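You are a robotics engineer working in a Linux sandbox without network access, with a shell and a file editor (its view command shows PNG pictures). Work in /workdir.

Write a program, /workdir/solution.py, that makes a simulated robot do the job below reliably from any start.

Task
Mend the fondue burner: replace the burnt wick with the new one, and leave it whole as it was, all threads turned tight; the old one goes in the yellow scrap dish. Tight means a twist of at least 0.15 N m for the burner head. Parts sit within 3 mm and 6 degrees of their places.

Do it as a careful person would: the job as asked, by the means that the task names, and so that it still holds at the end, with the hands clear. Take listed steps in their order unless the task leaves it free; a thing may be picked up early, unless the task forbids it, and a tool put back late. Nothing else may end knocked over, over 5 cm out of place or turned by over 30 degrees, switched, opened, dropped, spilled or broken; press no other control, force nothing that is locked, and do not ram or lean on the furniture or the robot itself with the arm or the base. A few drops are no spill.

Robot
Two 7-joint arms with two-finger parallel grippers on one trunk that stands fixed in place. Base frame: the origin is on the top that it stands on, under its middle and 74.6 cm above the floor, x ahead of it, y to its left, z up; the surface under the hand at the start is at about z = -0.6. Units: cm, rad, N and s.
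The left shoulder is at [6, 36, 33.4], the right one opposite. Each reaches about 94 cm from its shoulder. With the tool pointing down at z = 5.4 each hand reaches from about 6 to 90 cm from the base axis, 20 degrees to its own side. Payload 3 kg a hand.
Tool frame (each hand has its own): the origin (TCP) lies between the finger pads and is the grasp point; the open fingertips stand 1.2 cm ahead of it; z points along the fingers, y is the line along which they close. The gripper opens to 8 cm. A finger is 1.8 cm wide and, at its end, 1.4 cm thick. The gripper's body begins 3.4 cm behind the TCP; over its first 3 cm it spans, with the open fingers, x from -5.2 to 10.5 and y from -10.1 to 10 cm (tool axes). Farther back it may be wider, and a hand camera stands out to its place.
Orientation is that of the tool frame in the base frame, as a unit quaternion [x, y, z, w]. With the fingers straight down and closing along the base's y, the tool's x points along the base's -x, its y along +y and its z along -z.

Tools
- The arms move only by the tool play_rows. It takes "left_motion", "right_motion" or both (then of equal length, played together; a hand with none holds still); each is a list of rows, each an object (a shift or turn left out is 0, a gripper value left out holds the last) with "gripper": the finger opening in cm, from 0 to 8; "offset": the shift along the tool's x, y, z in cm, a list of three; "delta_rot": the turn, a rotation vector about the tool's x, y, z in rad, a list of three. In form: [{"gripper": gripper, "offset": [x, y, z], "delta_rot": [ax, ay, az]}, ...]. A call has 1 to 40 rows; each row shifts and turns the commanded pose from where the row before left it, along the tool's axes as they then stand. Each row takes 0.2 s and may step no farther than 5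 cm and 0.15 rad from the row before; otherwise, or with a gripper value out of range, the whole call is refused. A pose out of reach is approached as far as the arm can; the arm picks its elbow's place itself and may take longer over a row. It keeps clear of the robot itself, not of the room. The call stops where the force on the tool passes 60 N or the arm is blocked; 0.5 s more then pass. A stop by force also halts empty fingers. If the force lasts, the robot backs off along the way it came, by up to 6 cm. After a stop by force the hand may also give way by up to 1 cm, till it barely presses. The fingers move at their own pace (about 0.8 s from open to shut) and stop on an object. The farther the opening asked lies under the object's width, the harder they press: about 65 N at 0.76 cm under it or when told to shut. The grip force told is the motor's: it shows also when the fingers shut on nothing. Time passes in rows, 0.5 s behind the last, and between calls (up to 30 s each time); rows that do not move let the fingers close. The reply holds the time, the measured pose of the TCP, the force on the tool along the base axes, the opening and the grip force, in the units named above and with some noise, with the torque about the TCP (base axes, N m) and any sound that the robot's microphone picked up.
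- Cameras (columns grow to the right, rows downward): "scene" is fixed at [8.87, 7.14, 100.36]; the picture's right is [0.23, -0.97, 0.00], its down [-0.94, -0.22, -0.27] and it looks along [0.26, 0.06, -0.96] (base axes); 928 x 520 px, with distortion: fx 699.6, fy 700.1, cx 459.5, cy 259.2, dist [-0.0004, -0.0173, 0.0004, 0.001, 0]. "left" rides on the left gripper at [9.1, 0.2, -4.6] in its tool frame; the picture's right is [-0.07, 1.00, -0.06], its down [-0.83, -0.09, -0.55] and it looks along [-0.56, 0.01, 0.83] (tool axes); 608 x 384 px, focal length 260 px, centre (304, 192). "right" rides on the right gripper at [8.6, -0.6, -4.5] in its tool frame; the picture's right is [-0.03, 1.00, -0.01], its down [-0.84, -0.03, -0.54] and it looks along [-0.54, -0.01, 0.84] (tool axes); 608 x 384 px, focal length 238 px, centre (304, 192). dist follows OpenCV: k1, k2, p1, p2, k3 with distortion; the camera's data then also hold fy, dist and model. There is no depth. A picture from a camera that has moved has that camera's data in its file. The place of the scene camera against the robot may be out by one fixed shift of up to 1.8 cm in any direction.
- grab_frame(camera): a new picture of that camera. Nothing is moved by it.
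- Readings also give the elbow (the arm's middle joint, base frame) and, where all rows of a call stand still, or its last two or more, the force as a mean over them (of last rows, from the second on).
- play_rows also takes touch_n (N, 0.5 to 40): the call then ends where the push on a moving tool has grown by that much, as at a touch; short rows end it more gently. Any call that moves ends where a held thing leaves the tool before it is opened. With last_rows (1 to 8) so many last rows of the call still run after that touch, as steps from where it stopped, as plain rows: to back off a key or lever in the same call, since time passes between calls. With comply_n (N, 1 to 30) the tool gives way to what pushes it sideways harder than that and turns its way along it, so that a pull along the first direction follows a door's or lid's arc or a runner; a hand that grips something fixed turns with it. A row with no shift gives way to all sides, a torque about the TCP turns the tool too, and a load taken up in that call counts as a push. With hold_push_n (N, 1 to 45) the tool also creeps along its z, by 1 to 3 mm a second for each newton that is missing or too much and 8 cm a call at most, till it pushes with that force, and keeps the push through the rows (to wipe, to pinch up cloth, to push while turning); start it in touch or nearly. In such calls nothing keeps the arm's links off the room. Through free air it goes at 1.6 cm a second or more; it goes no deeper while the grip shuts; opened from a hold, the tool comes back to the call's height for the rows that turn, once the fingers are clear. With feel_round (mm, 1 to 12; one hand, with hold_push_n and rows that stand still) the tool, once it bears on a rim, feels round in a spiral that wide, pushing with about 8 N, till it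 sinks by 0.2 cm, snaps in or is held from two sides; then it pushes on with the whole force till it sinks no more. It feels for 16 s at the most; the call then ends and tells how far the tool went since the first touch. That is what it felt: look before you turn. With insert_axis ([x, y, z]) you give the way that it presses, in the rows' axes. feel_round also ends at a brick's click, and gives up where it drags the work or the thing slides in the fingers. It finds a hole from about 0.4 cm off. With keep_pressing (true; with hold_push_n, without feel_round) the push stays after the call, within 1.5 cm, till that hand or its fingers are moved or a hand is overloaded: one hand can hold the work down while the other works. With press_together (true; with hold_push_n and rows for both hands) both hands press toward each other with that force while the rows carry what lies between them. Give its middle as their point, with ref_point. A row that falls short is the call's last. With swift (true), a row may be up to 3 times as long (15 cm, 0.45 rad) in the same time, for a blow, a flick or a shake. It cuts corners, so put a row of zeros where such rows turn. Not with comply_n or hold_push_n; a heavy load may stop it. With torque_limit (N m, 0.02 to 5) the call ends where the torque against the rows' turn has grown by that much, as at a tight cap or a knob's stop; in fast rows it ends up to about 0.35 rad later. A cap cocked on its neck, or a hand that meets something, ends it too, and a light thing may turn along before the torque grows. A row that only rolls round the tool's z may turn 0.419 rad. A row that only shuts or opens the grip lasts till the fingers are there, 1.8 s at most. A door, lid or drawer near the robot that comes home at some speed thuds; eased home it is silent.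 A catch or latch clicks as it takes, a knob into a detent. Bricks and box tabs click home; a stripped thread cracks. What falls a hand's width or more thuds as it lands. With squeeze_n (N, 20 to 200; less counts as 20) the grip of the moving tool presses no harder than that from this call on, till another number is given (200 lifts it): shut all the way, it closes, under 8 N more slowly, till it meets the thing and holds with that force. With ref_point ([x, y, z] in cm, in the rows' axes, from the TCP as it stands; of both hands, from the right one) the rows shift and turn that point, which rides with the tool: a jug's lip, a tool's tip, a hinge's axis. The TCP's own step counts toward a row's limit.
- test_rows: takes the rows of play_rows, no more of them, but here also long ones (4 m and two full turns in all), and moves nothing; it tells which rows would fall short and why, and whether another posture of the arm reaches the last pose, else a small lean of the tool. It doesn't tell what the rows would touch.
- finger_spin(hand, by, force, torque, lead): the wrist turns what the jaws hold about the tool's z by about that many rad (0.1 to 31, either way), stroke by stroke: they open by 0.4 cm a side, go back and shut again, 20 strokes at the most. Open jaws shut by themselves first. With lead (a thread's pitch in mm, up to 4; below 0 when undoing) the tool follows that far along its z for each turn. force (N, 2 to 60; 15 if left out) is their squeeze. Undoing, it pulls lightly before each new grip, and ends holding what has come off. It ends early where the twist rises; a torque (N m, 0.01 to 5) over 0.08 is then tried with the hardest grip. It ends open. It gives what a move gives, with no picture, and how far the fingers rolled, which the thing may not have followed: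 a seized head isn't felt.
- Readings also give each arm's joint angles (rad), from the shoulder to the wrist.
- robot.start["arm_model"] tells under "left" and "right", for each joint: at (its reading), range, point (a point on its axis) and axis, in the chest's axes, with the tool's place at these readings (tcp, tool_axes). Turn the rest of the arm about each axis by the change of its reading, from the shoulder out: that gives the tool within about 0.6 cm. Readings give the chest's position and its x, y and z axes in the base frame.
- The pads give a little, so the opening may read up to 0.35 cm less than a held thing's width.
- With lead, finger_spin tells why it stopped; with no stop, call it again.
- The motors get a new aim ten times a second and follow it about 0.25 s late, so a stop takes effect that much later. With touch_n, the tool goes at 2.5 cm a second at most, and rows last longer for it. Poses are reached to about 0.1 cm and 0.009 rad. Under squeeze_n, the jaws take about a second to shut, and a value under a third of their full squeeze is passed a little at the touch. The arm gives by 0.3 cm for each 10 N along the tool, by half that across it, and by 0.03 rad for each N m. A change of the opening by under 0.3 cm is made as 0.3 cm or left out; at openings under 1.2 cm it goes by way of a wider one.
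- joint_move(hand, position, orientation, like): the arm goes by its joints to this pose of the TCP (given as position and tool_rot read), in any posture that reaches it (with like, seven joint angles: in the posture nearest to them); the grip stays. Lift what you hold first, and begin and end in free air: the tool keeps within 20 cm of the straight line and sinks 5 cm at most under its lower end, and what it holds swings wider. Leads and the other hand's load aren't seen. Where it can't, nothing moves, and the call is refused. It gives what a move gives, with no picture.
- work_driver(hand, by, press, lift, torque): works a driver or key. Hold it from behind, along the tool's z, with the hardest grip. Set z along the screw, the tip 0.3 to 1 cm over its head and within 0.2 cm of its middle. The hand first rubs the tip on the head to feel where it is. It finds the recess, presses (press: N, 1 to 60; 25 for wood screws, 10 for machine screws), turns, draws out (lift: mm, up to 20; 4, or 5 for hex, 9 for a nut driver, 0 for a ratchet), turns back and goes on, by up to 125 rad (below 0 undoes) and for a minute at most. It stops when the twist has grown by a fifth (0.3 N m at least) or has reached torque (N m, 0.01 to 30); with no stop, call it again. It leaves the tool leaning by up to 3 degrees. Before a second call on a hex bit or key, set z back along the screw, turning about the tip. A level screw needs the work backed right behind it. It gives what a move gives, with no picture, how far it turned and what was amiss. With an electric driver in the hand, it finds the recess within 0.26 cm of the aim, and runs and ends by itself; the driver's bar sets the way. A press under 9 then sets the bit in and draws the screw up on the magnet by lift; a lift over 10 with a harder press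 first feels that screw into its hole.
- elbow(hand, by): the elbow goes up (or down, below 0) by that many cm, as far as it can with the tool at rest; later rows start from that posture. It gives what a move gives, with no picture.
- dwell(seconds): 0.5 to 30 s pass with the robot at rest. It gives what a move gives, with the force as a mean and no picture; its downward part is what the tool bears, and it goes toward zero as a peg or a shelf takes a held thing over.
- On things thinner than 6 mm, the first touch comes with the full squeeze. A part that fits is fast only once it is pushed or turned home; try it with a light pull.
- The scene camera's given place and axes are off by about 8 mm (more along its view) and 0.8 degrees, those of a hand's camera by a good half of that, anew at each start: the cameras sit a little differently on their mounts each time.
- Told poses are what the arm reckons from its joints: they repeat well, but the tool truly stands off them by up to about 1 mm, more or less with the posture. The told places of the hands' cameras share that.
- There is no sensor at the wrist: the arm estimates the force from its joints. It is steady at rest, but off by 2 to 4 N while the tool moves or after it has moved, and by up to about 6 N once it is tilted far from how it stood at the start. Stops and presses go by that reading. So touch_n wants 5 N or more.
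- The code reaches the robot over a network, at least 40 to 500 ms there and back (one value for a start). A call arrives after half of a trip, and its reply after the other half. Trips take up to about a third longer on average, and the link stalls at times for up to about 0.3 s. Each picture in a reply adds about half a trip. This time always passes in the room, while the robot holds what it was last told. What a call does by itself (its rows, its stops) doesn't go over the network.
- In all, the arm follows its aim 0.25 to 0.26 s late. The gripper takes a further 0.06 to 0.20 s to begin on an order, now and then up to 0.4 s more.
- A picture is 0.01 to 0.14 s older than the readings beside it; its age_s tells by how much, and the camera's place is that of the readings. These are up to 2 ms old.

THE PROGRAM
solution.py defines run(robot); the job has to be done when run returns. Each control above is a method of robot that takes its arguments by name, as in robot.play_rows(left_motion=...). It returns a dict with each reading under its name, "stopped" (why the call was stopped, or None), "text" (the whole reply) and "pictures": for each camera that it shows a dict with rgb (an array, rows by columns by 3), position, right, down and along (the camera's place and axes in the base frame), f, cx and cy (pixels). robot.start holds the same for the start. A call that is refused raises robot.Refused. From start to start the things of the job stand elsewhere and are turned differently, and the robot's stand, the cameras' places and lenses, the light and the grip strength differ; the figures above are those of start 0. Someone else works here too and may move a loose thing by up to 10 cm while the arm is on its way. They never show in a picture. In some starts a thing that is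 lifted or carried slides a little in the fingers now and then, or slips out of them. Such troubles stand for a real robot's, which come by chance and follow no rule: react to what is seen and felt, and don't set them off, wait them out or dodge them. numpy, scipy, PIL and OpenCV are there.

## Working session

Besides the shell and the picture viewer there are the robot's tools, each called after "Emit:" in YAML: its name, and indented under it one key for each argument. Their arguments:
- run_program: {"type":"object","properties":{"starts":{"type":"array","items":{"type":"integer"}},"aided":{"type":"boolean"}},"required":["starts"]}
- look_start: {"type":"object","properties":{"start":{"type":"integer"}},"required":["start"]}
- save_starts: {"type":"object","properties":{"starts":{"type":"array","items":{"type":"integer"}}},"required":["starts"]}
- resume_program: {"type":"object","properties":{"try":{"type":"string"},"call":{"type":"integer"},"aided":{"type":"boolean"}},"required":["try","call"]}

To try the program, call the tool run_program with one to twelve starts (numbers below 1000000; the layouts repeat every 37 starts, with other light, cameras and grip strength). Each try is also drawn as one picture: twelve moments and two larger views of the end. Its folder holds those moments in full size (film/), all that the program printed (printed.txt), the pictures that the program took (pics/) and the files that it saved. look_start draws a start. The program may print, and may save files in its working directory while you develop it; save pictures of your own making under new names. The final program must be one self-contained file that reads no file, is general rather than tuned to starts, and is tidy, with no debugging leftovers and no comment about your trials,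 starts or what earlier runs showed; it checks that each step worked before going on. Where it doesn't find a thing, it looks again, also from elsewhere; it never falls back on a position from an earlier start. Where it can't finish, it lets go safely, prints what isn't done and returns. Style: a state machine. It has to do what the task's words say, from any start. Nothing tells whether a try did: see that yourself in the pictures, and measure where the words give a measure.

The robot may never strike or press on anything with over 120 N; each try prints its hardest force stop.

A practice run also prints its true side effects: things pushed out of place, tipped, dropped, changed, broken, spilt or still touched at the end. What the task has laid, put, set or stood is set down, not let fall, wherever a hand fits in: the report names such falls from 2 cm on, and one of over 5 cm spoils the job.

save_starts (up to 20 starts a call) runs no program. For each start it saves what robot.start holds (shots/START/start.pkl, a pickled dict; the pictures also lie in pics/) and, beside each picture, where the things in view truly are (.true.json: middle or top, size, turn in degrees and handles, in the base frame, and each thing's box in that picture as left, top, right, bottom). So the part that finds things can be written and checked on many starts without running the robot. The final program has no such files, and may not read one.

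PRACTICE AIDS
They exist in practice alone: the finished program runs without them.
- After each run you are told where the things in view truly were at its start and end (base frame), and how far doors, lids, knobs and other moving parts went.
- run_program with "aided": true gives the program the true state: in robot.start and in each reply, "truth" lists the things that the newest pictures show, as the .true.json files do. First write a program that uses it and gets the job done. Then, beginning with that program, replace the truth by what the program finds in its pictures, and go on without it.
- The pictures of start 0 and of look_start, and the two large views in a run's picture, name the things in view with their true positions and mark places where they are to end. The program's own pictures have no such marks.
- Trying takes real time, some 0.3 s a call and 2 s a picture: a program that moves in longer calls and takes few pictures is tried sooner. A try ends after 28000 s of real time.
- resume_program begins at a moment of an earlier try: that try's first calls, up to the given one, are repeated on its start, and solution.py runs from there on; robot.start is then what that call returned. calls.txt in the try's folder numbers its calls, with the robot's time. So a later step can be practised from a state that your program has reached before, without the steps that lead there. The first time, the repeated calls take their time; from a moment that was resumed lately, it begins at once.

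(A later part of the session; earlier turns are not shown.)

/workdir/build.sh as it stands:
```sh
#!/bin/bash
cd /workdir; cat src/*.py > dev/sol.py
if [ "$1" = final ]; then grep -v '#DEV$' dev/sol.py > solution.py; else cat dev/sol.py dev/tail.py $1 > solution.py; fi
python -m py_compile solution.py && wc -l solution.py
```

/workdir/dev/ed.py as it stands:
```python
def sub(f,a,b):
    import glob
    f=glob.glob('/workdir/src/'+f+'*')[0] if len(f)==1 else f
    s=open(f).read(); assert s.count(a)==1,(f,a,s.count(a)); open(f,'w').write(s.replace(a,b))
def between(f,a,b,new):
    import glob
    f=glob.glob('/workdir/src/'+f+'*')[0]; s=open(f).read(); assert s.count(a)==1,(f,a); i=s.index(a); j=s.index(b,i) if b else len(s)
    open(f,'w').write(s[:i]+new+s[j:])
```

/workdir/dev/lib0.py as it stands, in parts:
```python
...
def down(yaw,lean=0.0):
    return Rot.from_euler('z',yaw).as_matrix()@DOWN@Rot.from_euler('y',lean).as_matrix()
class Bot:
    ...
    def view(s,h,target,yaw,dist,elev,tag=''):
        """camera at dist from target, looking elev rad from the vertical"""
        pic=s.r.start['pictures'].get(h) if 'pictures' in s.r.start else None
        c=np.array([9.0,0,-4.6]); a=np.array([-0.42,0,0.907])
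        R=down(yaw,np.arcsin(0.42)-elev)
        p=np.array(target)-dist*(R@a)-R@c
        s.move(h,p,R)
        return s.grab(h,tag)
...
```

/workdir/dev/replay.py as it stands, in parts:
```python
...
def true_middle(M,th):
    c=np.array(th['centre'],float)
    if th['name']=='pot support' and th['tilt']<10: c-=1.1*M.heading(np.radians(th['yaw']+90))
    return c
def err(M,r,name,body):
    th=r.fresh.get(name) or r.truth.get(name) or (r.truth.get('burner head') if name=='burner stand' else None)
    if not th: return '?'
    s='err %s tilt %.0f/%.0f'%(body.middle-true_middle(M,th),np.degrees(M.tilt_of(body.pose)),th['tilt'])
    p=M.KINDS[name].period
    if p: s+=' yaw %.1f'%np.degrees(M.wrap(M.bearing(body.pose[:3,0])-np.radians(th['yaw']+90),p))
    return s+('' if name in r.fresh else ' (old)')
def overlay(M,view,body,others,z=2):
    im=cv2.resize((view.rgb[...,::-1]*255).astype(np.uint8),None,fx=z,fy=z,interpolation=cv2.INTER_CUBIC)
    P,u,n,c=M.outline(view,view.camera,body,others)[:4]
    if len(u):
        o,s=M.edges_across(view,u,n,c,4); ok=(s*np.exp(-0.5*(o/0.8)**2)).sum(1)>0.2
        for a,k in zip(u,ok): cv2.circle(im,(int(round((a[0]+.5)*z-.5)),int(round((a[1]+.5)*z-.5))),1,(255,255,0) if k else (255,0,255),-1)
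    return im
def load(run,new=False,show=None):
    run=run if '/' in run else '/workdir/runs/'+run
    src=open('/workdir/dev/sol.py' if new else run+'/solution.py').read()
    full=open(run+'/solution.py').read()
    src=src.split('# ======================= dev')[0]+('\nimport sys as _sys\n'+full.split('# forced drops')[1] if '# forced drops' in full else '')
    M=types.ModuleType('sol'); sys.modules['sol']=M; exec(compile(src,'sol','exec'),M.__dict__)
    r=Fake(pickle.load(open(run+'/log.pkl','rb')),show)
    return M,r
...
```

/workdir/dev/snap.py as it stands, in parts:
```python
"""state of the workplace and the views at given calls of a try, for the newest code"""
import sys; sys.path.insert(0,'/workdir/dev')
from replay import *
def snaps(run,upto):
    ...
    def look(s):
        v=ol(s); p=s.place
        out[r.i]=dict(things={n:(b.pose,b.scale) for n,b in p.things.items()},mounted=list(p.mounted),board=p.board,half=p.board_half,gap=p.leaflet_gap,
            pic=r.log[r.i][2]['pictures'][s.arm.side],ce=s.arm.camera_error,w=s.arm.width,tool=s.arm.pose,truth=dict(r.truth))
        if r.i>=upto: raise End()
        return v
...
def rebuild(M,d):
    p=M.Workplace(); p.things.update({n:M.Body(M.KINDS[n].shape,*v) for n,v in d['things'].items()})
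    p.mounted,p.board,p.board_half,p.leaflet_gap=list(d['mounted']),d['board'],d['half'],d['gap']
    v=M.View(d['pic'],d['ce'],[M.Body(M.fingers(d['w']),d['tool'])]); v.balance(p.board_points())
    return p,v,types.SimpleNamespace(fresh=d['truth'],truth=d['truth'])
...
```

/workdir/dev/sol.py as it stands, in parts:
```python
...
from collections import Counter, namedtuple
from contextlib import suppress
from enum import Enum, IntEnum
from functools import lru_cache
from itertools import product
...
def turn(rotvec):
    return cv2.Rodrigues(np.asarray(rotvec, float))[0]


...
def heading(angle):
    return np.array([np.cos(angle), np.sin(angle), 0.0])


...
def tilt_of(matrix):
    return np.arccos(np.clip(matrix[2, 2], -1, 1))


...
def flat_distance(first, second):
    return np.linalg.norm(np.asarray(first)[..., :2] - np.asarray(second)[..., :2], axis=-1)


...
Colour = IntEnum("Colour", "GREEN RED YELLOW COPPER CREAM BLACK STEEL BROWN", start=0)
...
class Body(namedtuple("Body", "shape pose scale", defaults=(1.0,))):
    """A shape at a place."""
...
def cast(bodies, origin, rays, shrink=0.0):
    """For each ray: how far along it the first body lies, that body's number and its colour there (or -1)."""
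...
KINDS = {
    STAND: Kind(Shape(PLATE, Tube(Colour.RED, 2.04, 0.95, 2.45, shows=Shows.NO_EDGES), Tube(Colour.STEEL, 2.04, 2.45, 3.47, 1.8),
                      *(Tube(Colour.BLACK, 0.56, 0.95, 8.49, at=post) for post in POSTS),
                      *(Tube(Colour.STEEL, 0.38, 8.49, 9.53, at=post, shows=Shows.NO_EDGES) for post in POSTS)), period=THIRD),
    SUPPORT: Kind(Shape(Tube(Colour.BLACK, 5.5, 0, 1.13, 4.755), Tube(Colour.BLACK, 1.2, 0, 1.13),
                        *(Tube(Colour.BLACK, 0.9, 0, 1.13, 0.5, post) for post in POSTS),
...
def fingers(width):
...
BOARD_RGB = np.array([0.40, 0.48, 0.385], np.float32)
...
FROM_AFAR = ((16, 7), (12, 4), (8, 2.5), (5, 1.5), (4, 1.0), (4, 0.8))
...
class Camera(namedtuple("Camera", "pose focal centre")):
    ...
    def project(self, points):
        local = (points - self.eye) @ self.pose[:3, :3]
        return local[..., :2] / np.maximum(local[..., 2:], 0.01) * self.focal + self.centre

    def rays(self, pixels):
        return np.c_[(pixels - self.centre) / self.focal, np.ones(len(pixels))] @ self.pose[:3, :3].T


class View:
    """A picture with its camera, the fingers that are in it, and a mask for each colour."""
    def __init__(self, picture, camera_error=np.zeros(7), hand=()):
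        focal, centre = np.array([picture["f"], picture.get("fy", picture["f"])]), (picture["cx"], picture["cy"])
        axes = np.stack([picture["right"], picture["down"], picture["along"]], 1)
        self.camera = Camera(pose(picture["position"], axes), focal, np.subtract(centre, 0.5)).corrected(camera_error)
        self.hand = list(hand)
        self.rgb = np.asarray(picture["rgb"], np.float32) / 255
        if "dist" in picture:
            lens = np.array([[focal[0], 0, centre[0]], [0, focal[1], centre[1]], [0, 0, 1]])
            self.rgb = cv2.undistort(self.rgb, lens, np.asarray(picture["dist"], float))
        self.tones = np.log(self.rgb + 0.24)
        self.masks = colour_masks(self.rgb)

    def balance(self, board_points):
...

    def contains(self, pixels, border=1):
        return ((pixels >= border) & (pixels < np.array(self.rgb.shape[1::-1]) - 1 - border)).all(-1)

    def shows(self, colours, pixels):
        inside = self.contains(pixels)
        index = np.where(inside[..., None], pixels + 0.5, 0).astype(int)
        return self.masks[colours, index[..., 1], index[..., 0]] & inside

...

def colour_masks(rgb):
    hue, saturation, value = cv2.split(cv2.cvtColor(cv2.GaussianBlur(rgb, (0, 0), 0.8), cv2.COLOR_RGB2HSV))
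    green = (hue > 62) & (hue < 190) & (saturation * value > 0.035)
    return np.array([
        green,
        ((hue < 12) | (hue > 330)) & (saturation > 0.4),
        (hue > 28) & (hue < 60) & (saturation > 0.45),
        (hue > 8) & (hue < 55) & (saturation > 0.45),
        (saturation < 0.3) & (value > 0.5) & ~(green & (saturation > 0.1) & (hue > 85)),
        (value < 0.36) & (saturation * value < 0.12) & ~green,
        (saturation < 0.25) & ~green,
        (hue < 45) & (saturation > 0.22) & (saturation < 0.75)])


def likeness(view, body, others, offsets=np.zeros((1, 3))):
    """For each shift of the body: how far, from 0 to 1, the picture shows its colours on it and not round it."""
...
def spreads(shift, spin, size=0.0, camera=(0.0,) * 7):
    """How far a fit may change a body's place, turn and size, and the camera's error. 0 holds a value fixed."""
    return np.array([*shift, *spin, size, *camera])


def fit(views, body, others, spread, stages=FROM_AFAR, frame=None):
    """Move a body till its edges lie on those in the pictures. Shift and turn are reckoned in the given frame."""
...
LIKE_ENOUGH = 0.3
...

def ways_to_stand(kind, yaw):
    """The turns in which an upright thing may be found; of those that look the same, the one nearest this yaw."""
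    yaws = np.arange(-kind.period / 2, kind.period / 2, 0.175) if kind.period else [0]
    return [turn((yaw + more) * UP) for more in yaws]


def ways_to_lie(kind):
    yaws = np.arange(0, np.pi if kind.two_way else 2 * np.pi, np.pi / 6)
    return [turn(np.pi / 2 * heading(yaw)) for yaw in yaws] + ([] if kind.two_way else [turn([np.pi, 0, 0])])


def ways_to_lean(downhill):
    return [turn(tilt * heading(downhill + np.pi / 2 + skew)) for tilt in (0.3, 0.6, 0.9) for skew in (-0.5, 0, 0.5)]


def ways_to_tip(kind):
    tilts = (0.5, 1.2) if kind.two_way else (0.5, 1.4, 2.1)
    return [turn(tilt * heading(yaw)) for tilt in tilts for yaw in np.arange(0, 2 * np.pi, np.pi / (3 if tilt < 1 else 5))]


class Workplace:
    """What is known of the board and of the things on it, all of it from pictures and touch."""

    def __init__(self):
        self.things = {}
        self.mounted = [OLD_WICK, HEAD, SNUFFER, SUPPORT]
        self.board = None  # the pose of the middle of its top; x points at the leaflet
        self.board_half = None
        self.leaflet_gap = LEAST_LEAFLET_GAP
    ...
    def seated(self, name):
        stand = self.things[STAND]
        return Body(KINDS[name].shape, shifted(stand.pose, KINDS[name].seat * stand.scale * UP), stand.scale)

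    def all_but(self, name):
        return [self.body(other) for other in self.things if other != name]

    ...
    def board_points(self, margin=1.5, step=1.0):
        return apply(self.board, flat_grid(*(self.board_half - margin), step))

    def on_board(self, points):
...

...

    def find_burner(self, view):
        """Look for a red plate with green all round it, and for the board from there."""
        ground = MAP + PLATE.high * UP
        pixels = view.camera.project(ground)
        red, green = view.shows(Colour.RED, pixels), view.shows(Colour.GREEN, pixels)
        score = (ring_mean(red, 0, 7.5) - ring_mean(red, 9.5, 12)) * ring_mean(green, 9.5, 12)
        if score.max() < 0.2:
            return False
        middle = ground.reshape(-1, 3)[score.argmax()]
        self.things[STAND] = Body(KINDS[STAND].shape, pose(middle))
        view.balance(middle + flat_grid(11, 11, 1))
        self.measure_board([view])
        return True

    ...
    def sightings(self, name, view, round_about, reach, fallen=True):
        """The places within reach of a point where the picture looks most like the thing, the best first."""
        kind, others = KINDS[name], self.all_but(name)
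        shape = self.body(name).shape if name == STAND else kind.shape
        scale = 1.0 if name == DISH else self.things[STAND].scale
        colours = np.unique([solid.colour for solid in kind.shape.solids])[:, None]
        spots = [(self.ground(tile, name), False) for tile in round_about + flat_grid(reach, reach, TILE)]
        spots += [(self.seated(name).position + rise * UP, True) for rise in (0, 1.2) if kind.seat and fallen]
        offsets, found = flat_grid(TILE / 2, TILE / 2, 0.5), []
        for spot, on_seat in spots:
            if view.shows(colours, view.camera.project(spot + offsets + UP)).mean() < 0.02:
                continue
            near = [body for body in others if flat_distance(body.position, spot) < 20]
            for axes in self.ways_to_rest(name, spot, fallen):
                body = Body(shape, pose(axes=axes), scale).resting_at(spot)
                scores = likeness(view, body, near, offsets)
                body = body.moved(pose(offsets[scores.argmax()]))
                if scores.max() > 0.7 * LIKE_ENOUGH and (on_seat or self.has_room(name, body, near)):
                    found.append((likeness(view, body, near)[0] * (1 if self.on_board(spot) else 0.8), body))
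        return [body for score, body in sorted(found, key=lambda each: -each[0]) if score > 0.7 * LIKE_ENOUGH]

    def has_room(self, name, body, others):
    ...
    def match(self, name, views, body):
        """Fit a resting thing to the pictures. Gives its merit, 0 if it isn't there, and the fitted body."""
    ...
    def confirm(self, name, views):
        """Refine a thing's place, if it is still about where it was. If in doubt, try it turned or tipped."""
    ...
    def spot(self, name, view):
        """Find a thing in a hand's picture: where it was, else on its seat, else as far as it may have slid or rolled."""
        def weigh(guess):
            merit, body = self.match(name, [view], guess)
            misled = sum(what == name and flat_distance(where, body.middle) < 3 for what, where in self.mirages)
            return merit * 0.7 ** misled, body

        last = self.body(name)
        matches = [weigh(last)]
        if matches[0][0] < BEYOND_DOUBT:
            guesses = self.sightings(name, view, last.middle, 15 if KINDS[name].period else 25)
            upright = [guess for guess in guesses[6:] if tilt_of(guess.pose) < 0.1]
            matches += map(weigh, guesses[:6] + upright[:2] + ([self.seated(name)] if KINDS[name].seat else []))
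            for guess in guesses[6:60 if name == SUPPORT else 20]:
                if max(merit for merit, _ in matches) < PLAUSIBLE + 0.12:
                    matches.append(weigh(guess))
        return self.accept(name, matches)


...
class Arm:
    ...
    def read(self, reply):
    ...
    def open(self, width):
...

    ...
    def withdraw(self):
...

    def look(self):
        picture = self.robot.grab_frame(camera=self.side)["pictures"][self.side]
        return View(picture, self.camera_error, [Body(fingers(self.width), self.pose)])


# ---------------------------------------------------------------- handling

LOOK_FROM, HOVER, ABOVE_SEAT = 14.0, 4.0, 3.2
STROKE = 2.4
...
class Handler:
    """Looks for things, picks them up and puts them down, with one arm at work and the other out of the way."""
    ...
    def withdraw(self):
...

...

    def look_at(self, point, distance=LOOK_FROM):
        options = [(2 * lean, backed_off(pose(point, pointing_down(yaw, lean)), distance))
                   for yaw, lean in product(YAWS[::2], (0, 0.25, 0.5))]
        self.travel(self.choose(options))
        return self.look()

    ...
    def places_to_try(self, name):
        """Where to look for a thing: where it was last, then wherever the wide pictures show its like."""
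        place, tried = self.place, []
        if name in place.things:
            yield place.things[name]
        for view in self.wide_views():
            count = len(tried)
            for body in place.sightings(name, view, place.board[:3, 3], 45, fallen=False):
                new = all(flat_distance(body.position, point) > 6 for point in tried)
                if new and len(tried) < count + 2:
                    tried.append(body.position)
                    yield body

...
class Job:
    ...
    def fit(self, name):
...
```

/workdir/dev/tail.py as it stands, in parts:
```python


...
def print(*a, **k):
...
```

```bash
cd /workdir && cp -r src dev/src_v3 && cat > /tmp/e.py <<'E'
import sys; sys.path.insert(0,'/workdir/dev')
from ed import *
between('c','        self.masks = colour_masks(self.rgb)\n','    def contains','''        self.sort_colours(self.rgb)

    def sort_colours(self, rgb):
        hue, self.saturation, value = cv2.split(cv2.cvtColor(cv2.GaussianBlur(rgb, (0, 0), 0.8), cv2.COLOR_RGB2HSV))
        self.hue = (hue + 30) % 360 - 30
        self.masks = colour_masks(self.hue, self.saturation, value)

    def showing(self, colour, points):
        """The rows and columns of those points that show in a colour."""
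        pixels = self.camera.project(points)
        return tuple(np.round(pixels[self.shows(colour, pixels)]).astype(int).T[::-1])

    def balance(self, board_points):
        """Take the light's cast and brightness out of the masks, by the look of the green board."""
        for _ in range(2):
            samples = self.rgb[self.showing(Colour.GREEN, board_points)]
            if len(samples) > 15:
                self.sort_colours(self.rgb * BOARD_RGB / np.median(samples, axis=0))

    def tell_from_copper(self, colour, points):
        """Strike from the copper's mask all patches of the tint that a surface of another colour has at these points."""
        samples = self.showing(colour, points)
        if len(samples[0]) > 15:
            alike = np.abs(self.hue - np.median(self.hue[samples])) < 4
            alike &= self.saturation < np.percentile(self.saturation[samples], 80) + 0.1
            self.masks[Colour.COPPER] &= ~ndimage.binary_opening(alike, iterations=2)

''')
between('c','def colour_masks(rgb):','    green =','def colour_masks(hue, saturation, value):\n')
sub('c','((hue < 12) | (hue > 330)) & (saturation > 0.4)','(hue < 12) & (saturation > 0.4)')
sub('d','''    def find_burner(self, view):''','''    def tuned(self, view):
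        """The picture with its colour masks set by the surfaces whose places are known."""
        if self.board is not None:
            view.balance(self.board_points())
            points = self.board_points(margin=-6)
            colour = cast([*self.all_but(None), *view.hand], view.camera.eye, points - view.camera.eye)[2]
            colour[(colour < 0) & ~self.on_board(points)] = Colour.BROWN
            for each in (Colour.RED, Colour.YELLOW, Colour.BROWN):
                view.tell_from_copper(each, points[colour == each])
        return view

    def find_burner(self, view):''')
between('f','    def look(self):','    def look_at','''    def look(self):
        return self.place.tuned(self.arm.look())

    def scene_view(self):
        self.withdraw()
        return self.place.tuned(View(self.robot.grab_frame(camera="scene")["pictures"]["scene"]))

''')
sub('d','''        return [body for score, body in sorted(found, key=lambda each: -each[0]) if score > 0.7 * LIKE_ENOUGH]
''','''        return best_first([each for each in found if each[0] > 0.7 * LIKE_ENOUGH])
''')
sub('d','''def ways_to_stand(kind, yaw):''','''def best_first(scored):
    """Rank (score, body) pairs, so that many at one place do not crowd out a good one elsewhere."""
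    scored = sorted(scored, key=lambda each: -each[0])
    middles = np.array([body.middle for _, body in scored])
    weights = [score * 0.97 ** np.sum(flat_distance(middles[:rank], body.middle) < 3)
               for rank, (score, body) in enumerate(scored)]
    return [scored[rank][1] for rank in np.argsort(weights)[::-1]]


def ways_to_stand(kind, yaw):''')
between('d','def ways_to_lie(kind):','def ways_to_lean','''def ways_to_tilt(tilt, count):
    return [turn(tilt * heading(2 * np.pi * k / count)) for k in range(count)]


def ways_to_lie(kind):
    on_its_side = ways_to_tilt(np.pi / 2, 12)
    return ways_to_tilt(0.55, 6) + (on_its_side[:6] if kind.two_way else on_its_side + ways_to_tilt(np.pi, 1))


''')
between('d','def ways_to_tip(kind):','class Workplace','''def ways_to_tip(kind):
    return ways_to_tilt(0.5, 6) + [axes for tilt in ((1.2,) if kind.two_way else (1.4, 2.1)) for axes in ways_to_tilt(tilt, 10)]


''')
sub('/workdir/dev/snap.py',"v.balance(p.board_points())","p.tuned(v)")
E
python /tmp/e.py && ./build.sh && (time python dev/snap.py "036_start101:237:burner head" "036_start1:261:burner head" "036_start1:216:burner head") 2>&1 | tail -8
```

```text
1790 solution.py
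burner head merit 1.52 err [-0.03 -0.04 -0.24] tilt 0/0 cpu 2
burner head merit 1.53 err [-0.01 -0.   -0.04] tilt 30/29 cpu 4
burner head merit 1.04 err [0.85 0.05 0.3 ] tilt 90/35 cpu 4

real	1m43.030s
user	1m42.793s
sys	0m0.381s
```

```bash
cd /workdir && (time python dev/snap.py "036_start101:683:snuffer") 2>&1 | tail -5
```

```text
snuffer merit 1.16 err [  3.31 -20.25   1.03] tilt 37/126 cpu 8

real	2m46.317s
user	2m46.202s
sys	0m0.196s
```

View /workdir/pics/m.png

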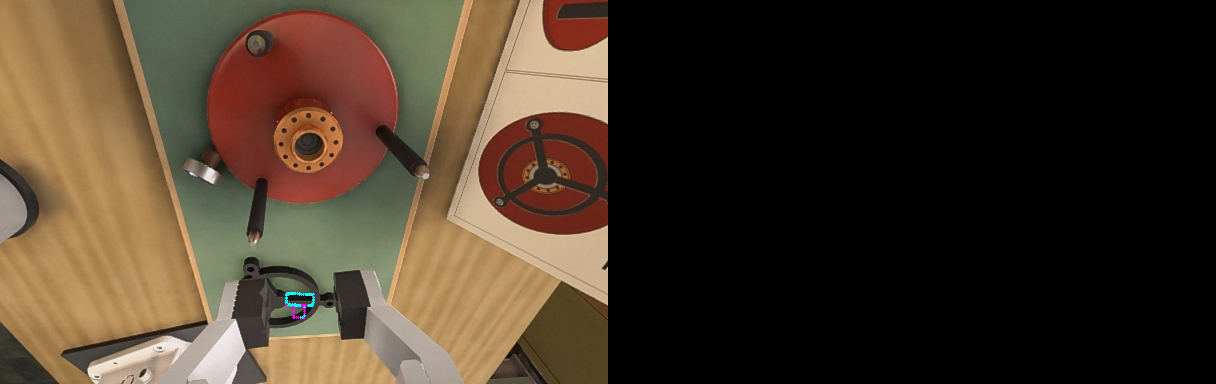

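```bash
cd /workdir && (time python dev/replay.py 036_start101 -m 680,830 | awk -f dev/best.awk | tail -42) 2>&1 | cut -c1-160
```

```text
   >>> 679 Trying to put the snuffer back: the snuffer slipped out of the fingers.
   683 match snuffer 1 merit 1.05 edge 0.74 like [0.61] err [0.05 0.11 0.1 ] tilt 119/126
   686 match snuffer 1 merit 0.96 edge 0.72 like [0.65] err [ 5.02 -4.7   1.22] tilt 90/126
   689 match snuffer 1 merit 0.85 edge 0.56 like [0.55] err [8.31 2.3  5.44] tilt 90/126
   697 match snuffer 1 merit 0.90 edge 0.57 like [0.62] err [10.01  0.5   4.32] tilt 86/126
   700 match snuffer 1 merit 1.27 edge 0.79 like [0.92] err [16.25  1.03  1.32] tilt 90/126
   703 match snuffer 1 merit 1.05 edge 0.87 like [0.4] err [ 0.39 -1.54  1.83] tilt 67/126
   711 match snuffer 1 merit 0.90 edge 0.70 like [0.41] err [-10.3  -24.73   2.35] tilt 84/126
   715 match snuffer 1 merit 0.92 edge 0.60 like [0.62] err [  2.77 -23.32   0.46] tilt 111/126
   719 match snuffer 1 merit 0.84 edge 0.64 like [0.38] err [ -9.09 -39.67  -1.16] tilt 68/126
   726 match snuffer 1 merit 1.14 edge 0.50 like [0.77] err [  5.8  -17.39   0.64] tilt 101/126
   729 match snuffer 1 merit 0.81 edge 0.62 like [0.35] err [ -9.03 -39.53  -1.23] tilt 62/126
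   738 match snuffer 1 merit 0.84 edge 0.23 like [0.57] err [ -2.43 -26.54   0.95] tilt 119/126
   742 match snuffer 1 merit 0.86 edge 0.56 like [0.53] err [  0.95 -19.06   2.38] tilt 58/126
   746 match snuffer 1 merit 0.91 edge 0.74 like [0.35] err [-11.36 -24.06   1.04] tilt 73/126
   750 match snuffer 1 merit 0.86 edge 0.61 like [0.42] err [-24.27 -25.13  -0.71] tilt 90/126
   762 match snuffer 1 merit 1.22 edge 0.76 like [0.89] err [ 5.06 -2.43  1.29] tilt 90/126
   765 match snuffer 1 merit 1.13 edge 0.82 like [0.72] err [ 4.13 -1.1   1.34] tilt 90/126
   765 match burner stand 1 merit 1.60 edge 0.99 like [0.92] err [-0.01  0.02 -0.06] tilt 0/0 yaw 0.1
   >>> 765 Trying to put the snuffer back: there is no room for the right hand there.
   769 match snuffer 1 merit 1.22 edge 0.78 like [0.87] err [16.27  0.92  1.34] tilt 90/126
   772 match snuffer 1 merit 1.33 edge 0.83 like [0.98] err [13.98 -0.02  1.13] tilt 89/126
   772 match burner stand 1 merit 1.58 edge 0.98 like [0.9] err [-0.04  0.05 -0.07] tilt 0/0 yaw 0.2
   >>> 772 Trying to put the snuffer back: there is no room for the right hand there.
   776 match snuffer 1 merit 1.25 edge 0.83 like [0.84] err [16.04  1.05  1.2 ] tilt 90/126
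   >>> 776 Trying to put the snuffer back: there is no room for the right hand there.
   784 match snuffer 1 merit 1.22 edge 0.77 like [0.85] err [5.74 7.22 1.29] tilt 90/126
   787 match snuffer 1 merit 1.19 edge 0.74 like [0.88] err [7.4  6.7  1.31] tilt 90/126
   787 match burner stand 1 merit 1.56 edge 0.97 like [0.88] err [ 0.01  0.01 -0.07] tilt 0/0 yaw 0.5
   >>> 787 Trying to put the snuffer back: there is no room for the left hand there.
   791 match snuffer 1 merit 1.20 edge 0.78 like [0.9] err [8.51 6.31 1.17] tilt 90/126
   791 match burner stand 1 merit 1.61 edge 0.99 like [0.94] err [ 0.01  0.03 -0.07] tilt 0/0 yaw 0.4
   >>> 791 Trying to put the snuffer back: there is no room for the left hand there.
   795 match snuffer 1 merit 1.12 edge 0.77 like [0.72] err [ 5.23 -4.84  1.07] tilt 90/126
   798 match snuffer 1 merit 1.08 edge 0.70 like [0.78] err [ 4.81 -4.67  0.16] tilt 90/126
   806 match snuffer 1 merit 1.26 edge 0.82 like [0.88] err [6.46 6.41 1.25] tilt 90/126
   809 match snuffer 1 merit 1.06 edge 0.58 like [0.97] err [7.19 6.65 1.14] tilt 90/126
   813 match snuffer 1 merit 0.93 edge 0.73 like [0.42] err [-11.09 -25.21   0.81] tilt 93/126
   817 match snuffer 1 merit 0.88 edge 0.67 like [0.42] err [-12.47 -25.07   0.35] tilt 90/126
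   824 match snuffer 1 merit 1.06 edge 0.72 like [0.67] err [ 5.46 -4.17  1.1 ] tilt 90/126
   827 match snuffer 1 merit 1.02 edge 0.72 like [0.7] err [ -0.69 -22.98  -0.44] tilt 82/126
log ends

real	5m37.985s
user	5m37.205s
sys	0m0.280s
```

```bash
cd /workdir && cat > /tmp/e.py <<'E'
import sys; sys.path.insert(0,'/workdir/dev')
from ed import *
sub('a','from contextlib import suppress\n','from contextlib import suppress\nfrom copy import copy\n')
between('c','    def tell_from_copper','    def contains','''    def rule_out(self, colour, points):
        """The tint that a surface of this colour has at these points is no longer taken for copper or brown."""
        samples = self.showing(colour, points)
        if len(samples[0]) > 15:
            alike = np.abs(self.hue - np.median(self.hue[samples])) < 4
            alike &= self.saturation < np.percentile(self.saturation[samples], 80) + 0.1
            self.masks[[Colour.COPPER, Colour.BROWN]] &= ~ndimage.binary_opening(alike, iterations=2)

    def without(self, bodies):
        """The same view, with no colour left where these bodies account for what shows."""
        size = self.rgb.shape[1::-1]
        grid = np.stack(np.meshgrid(*(np.arange(1.5, length, 4) for length in size)), -1)
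        expected = cast(bodies, self.camera.eye, self.camera.rays(grid.reshape(-1, 2)))[2].reshape(grid.shape[:2])
        view = copy(self)
        for colour in Colour:
            region = cv2.resize(np.float32(expected == colour), size) > 0
            view.masks = view.masks & ~(region & self.masks[colour])
        return view

''')
sub('c','(hue < 45) & (saturation > 0.22)','(hue > 4) & (hue < 45) & (saturation > 0.22)')
sub('d','view.tell_from_copper(','view.rule_out(')
between('d','def ways_to_tilt(tilt, count):','def ways_to_lean','''def ways_to_tumble(kind):
    """The turns in which a round thing may come to rest: cocked, on its side, on its rim and top, upside down."""
    def tilted(tilt, count):
        return [turn(tilt * heading(2 * np.pi * k / count)) for k in range(count)]

    turns = tilted(0.55, 6) + tilted(np.pi / 2, 12) + tilted(2.15, 12) + tilted(np.pi, 1)
    return turns[:12] if kind.two_way else turns


''')
between('d','def ways_to_tip(kind):','class Workplace','')
sub('d','ways_to_lie(kind)','ways_to_tumble(kind)')
sub('d','ways_to_tip(kind)','ways_to_tumble(kind)')
sub('d','''        last = self.body(name)
        matches = [weigh(last)]''','''        last, view = self.body(name), view.without(self.all_but(name))
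        matches = [weigh(last)]''')
sub('f','place.sightings(name, view, place.board[:3, 3], 45, fallen=False)','place.sightings(name, view.without(place.all_but(name)), place.board[:3, 3], 45, fallen=False)')
E
python /tmp/e.py && ./build.sh && (time python dev/snap.py "036_start101:237:burner head" "036_start1:261:burner head" "036_start1:216:burner head" "036_start101:683:snuffer") 2>&1 | tail -8
```

```text
1798 solution.py
burner head merit 1.52 err [-0.03 -0.04 -0.24] tilt 0/0 cpu 2
burner head merit 1.53 err [-0.01 -0.   -0.04] tilt 30/29 cpu 4
burner head merit 0.00 err [-0.47 -2.3   8.2 ] tilt 0/35 cpu 4
snuffer merit 1.08 err [-0.06  0.03 -0.06] tilt 121/126 cpu 7

real	0m18.908s
user	0m18.847s
sys	0m0.120s
```

View /workdir/pics/m.png

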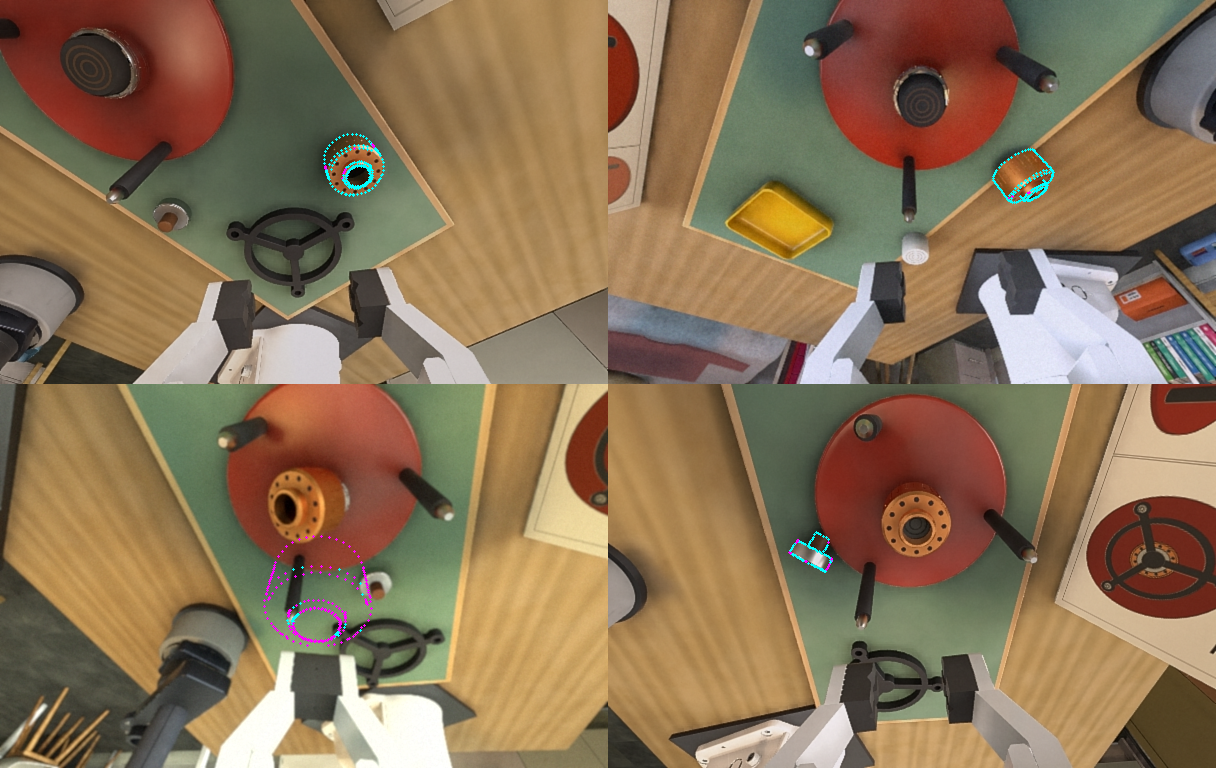

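```bash
cd /workdir && cat > /tmp/t1.py <<'E'
import sys; sys.path.insert(0,'/workdir/dev')
from snap import *
M=types.ModuleType('sol'); exec(open('/workdir/dev/sol.py').read(),M.__dict__)
ims=[]
for run,c,name,cols in (('036_start1',216,M.HEAD,(M.Colour.COPPER,M.Colour.RED)),('036_start101',683,M.SNUFFER,(M.Colour.STEEL,M.Colour.BROWN))):
    p,v,r=rebuild(M,snaps(run,c)[c]); v=v.without(p.all_but(name))
    th=r.truth[name]; print(th['centre'], p.seated(name).middle, p.mounted)
    g=p.sightings(name,v,p.things[name].middle,25)
    for x in g[:8]:
        m,b=p.match(name,[v],x)
        sc=M.fit([v],b,p.all_but(name),M.spreads((1e-3,)*3,(0,0,0)),M.FROM_AFAR[-1:]).score
        print(len(g),err(M,r,name,x),M.likeness(v,x,p.all_but(name)),'-> %.2f edge %.2f'%(m,sc),err(M,r,name,b),M.likeness(v,b,p.all_but(name)))
    m,b=p.match(name,[v],g[0])
    u=v.camera.project(np.array(th['centre'],float)).astype(int); h=60 if name==M.HEAD else 30; z=180//h
    o=overlay(M,v,b,p.all_but(name),z)[z*(u[1]-h):z*(u[1]+h),z*(u[0]-h):z*(u[0]+h)]
    k=np.stack([v.masks[cols[0]],v.masks[M.Colour.GREEN]*0.3,v.masks[cols[1]]],-1)[u[1]-h:u[1]+h,u[0]-h:u[0]+h]
    ims.append(np.hstack([o,cv2.resize((k*255).astype(np.uint8),(360,360),interpolation=0)]))
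cv2.imwrite('/workdir/pics/m.png',np.hstack(ims))
E
python /tmp/t1.py
```

```text
[25.3, 3.8, 5.4] [25.99  2.49  4.63] ['burnt wick']
198 err [-0.31 -0.31 -0.77] tilt 0/35 [0.97] -> 0.00 edge 0.43 err [ 0.22 -0.7  -0.9 ] tilt 0/35 [0.94]
198 err [ 0.19  0.19 -0.1 ] tilt 90/35 [0.97] -> 0.00 edge 0.35 err [ 0.38  0.29 -0.33] tilt 90/35 [0.92]
198 err [ 0.69  0.19 -0.12] tilt 90/35 [0.96] -> 0.00 edge 0.49 err [ 0.67  0.08 -0.15] tilt 90/35 [0.96]
198 err [ 0.69  0.19 -0.03] tilt 123/35 [0.96] -> 0.00 edge 0.37 err [ 0.72 -0.    0.18] tilt 123/35 [0.95]
198 err [ 3.53  4.2  -1.73] tilt 90/35 [0.85] -> 0.00 edge 0.17 err [ 3.66  4.29 -2.41] tilt 95/35 [0.86]
198 err [ 0.69  0.19 -0.12] tilt 90/35 [0.96] -> 0.00 edge 0.37 err [ 0.35  0.44 -0.32] tilt 90/35 [0.97]
198 err [ 0.69 -0.31 -0.1 ] tilt 90/35 [0.96] -> 0.00 edge 0.37 err [ 0.7  -0.12 -0.08] tilt 90/35 [0.94]
198 err [ 3.53  3.7  -1.71] tilt 90/35 [0.83] -> 0.00 edge 0.13 err [ 4.14  4.22 -2.12] tilt 97/35 [0.88]
[24.0, -2.3, 1.7] [33.19 -0.86  7.16] ['new wick', 'burner head']
222 err [0.17 0.55 0.99] tilt 123/126 [0.59] -> 1.08 edge 0.75 err [-0.06  0.03 -0.06] tilt 121/126 [0.64]
222 err [0.17 0.55 0.4 ] tilt 90/126 [0.53] -> 0.90 edge 0.65 err [0.21 0.06 0.1 ] tilt 117/126 [0.52]
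222 err [0.67 1.05 1.35] tilt 90/126 [0.5] -> 0.00 edge 0.58 err [0.67 0.65 1.41] tilt 119/126 [0.59]
222 err [0.17 0.55 0.99] tilt 123/126 [0.48] -> 1.07 edge 0.75 err [-0.09  0.01 -0.16] tilt 120/126 [0.62]
222 err [-0.83 -0.45  0.4 ] tilt 90/126 [0.47] -> 0.00 edge 0.42 err [-0.36 -0.18  0.48] tilt 90/126 [0.4]
222 err [0.17 0.05 0.41] tilt 90/126 [0.47] -> 0.00 edge 0.46 err [0.8  0.25 0.56] tilt 90/126 [0.34]
222 err [-15.83 -24.45  -0.74] tilt 90/126 [0.49] -> 0.78 edge 0.56 err [-16.94 -24.52  -0.77] tilt 90/126 [0.4]
222 err [0.17 0.55 0.4 ] tilt 90/126 [0.47] -> 1.03 edge 0.75 err [0.05 0.12 0.09] tilt 118/126 [0.63]
```

View /workdir/pics/m.png

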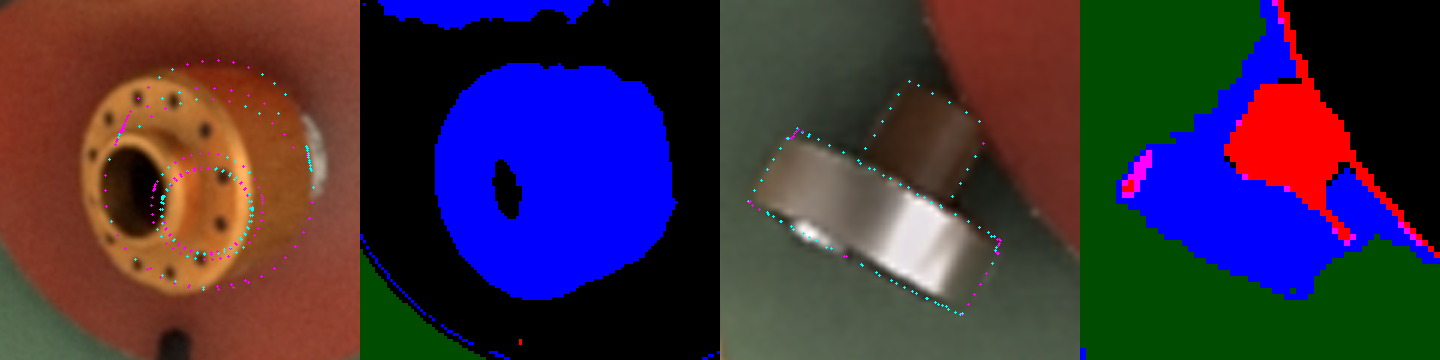

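```bash
cd /workdir && mkdir -p dev/cases && cat > dev/collect.py <<'E'
"""collect.py RUN.. : every spot/confirm of a try, as a test case"""
import sys; sys.path.insert(0,'/workdir/dev')
from replay import *
def collect(run):
    M,r=load(run); M.print=lambda *x:0; out=[]; ol=M.Handler.look
    def look(s):
        v=ol(s); v.rec=dict(call=r.i,pic=r.log[r.i][2]['pictures'][s.arm.side],ce=s.arm.camera_error,w=s.arm.width,tool=s.arm.pose); return v
    M.Handler.look=look
    def wrap(kind):
        f=getattr(M.Workplace,kind)
        def g(p,name,views,*a,**k):
            d=dict(run=run,kind=kind,name=name,things={n:(b.pose,b.scale) for n,b in p.things.items()},mounted=list(p.mounted),board=p.board,half=p.board_half,gap=p.leaflet_gap,
                   views=[v.rec for v in (views if isinstance(views,list) else [views])],truth=dict(r.truth),fresh=dict(r.fresh))
            res=f(p,name,views,*a,**k); d['old']=float(res); d['oldpose']=(p.things[name].pose,p.things[name].scale); out.append(d); return res
        setattr(M.Workplace,kind,g)
    wrap('spot'); wrap('confirm')
    try: M.run(r)
    except End: pass
    pickle.dump(out,open('/workdir/dev/cases/%s.pkl'%run,'wb')); print(run,len(out),flush=True)
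for run in sys.argv[1:]:
    try: collect(run)
    except Exception as e: print(run,'failed',repr(e))
E
export OMP_NUM_THREADS=1 OPENBLAS_NUM_THREADS=1
(python dev/collect.py 036_start1 036_start11 036_start33 031_start1 031_start5 031_start6 030_start12 030_start21 030_start30 030_start32 029_start16 029_start17 029_start2 > /tmp/c1.txt 2>&1 &
python dev/collect.py 036_start101 036_start57 036_start7 031_start11 031_start57 031_start7 030_start41 030_start54 030_start63 030_start8 029_start22 029_start26 > /tmp/c2.txt 2>&1 & wait); cat /tmp/c1.txt /tmp/c2.txt
```

```text
Still running in the background as job /tmp/bash_jobs.1000/2d3caac24cb4 (pid 8031).
```

```bash
cd /workdir && cat > dev/cases.py <<'E'
"""cases.py TAG [filter] : the newest code on all collected cases"""
import os; os.environ['OMP_NUM_THREADS']=os.environ['OPENBLAS_NUM_THREADS']='1'
import sys,glob,time; sys.path.insert(0,'/workdir/dev')
from replay import *
from multiprocessing import Pool
M=types.ModuleType('sol'); exec(open('/workdir/dev/sol.py').read(),M.__dict__)
cv2.setNumThreads(1)
def build(d):
    p=M.Workplace(); p.things.update({n:M.Body(M.KINDS[n].shape,*v) for n,v in d['things'].items()})
    p.mounted,p.board,p.board_half,p.leaflet_gap=list(d['mounted']),d['board'],d['half'],d['gap']
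    return p,[p.tuned(M.View(v['pic'],v['ce'],[M.Body(M.fingers(v['w']),v['tool'])])) for v in d['views']]
def off(d,b):
    th=d['fresh'].get(d['name']) or d['truth'].get(d['name'])
    if not th: return (np.nan,np.nan)
    t=np.degrees(M.tilt_of(b.pose)); dt=abs(t-th['tilt'])
    if M.KINDS[d['name']].two_way: dt=min(dt,abs(180-t-th['tilt']))
    return (float(np.linalg.norm((b.middle-true_middle(M,th))[:2])),dt)
def one(f):
    out=[]
    for d in pickle.load(open(f,'rb')):
        if len(sys.argv)>2 and not eval(sys.argv[2],dict(d)): continue
        p,vs=build(d); n=d['name']; t=time.process_time()
        m=p.spot(n,vs[0]) if d['kind']=='spot' else p.confirm(n,vs)
        out.append(dict(run=d['run'],call=d['views'][-1]['call'],kind=d['kind'],name=n,old=d['old'],olderr=off(d,M.Body(M.KINDS[n].shape,*d['oldpose'])),new=float(m),err=off(d,p.things[n]._replace(shape=M.KINDS[n].shape)),
                        seen=n in d['fresh'],tilt=(d['truth'].get(n) or {}).get('tilt',0),cpu=time.process_time()-t))
    return out
if __name__=='__main__':
    R=sum(Pool(2).map(one,sorted(glob.glob('/workdir/dev/cases/*.pkl')),1),[])
    pickle.dump(R,open('/tmp/res_%s.pkl'%sys.argv[1],'wb'))
    good=lambda e,n:e[0]<(1.5 if n=='pot support' else 0.6) and e[1]<20
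    for k in ('spot','confirm'):
        for n in M.KINDS:
            X=[x for x in R if x['kind']==k and x['name']==n]
            if not X: continue
            g=[x['new'] for x in X if x['new'] and good(x['err'],n)]
            print(k,n,len(X),'old ok/wrong',sum(bool(x['old']) and good(x['olderr'],n) for x in X),sum(bool(x['old']) and not good(x['olderr'],n) for x in X),'new ok',len(g),np.sort(g)[:4],'med %.2f'%np.median(g or [0]),'wrong',np.sort([x['new'] for x in X if x['new'] and not good(x['err'],n)])[::-1][:7],'cpu %.0f'%max(x['cpu'] for x in X))
E
echo ok
```

```text
ok
```

```bash
cat /tmp/c1.txt /tmp/c2.txt | tr '\n' ';'
```

```text
036_start1 111;036_start11 64;036_start33 62;031_start1 19;031_start5 63;031_start6 77;030_start12 48;030_start21 49;030_start30 48;036_start101 148;036_start57 66;036_start7 61;031_start11 19;031_start57 42;031_start7 32;030_start41 48;030_start54 50;030_start63 47;030_start8 49;
```

```bash
cd /workdir && cat /tmp/c1.txt /tmp/c2.txt | grep -E "029|failed" | tr '\n' ';'; cat > /tmp/e.py <<'E'
import sys; sys.path.insert(0,'/workdir/dev')
from ed import *
between('c','    gap, nearest = ndimage','def outline','''    if on.sum() < 20:
        return np.zeros(len(offsets))
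    gap, nearest = ndimage.distance_transform_edt(~on, return_indices=True)
    own = colour[tuple(nearest)]
    around = (colour != own) & (owner <= len(others)) & (gap <= 3) & view.contains(grid)
    moves = (view.camera.project(body.middle + offsets) - view.camera.project(body.middle))[:, None]
    spill = view.shows(own[around], grid[around] + moves).sum(1) / max(around.sum(), 30)
    return view.shows(own[on], grid[on] + moves).mean(1) * (1 - spill) ** 2


''')
E
python /tmp/e.py && ./build.sh && time python dev/cases.py a
```

```text
029_start16 48;029_start17 60;029_start2 48;029_start22 51;029_start26 52;1798 solution.py
Still running in the background as job /tmp/bash_jobs.1000/1f1ef0492176 (pid 8350).
```

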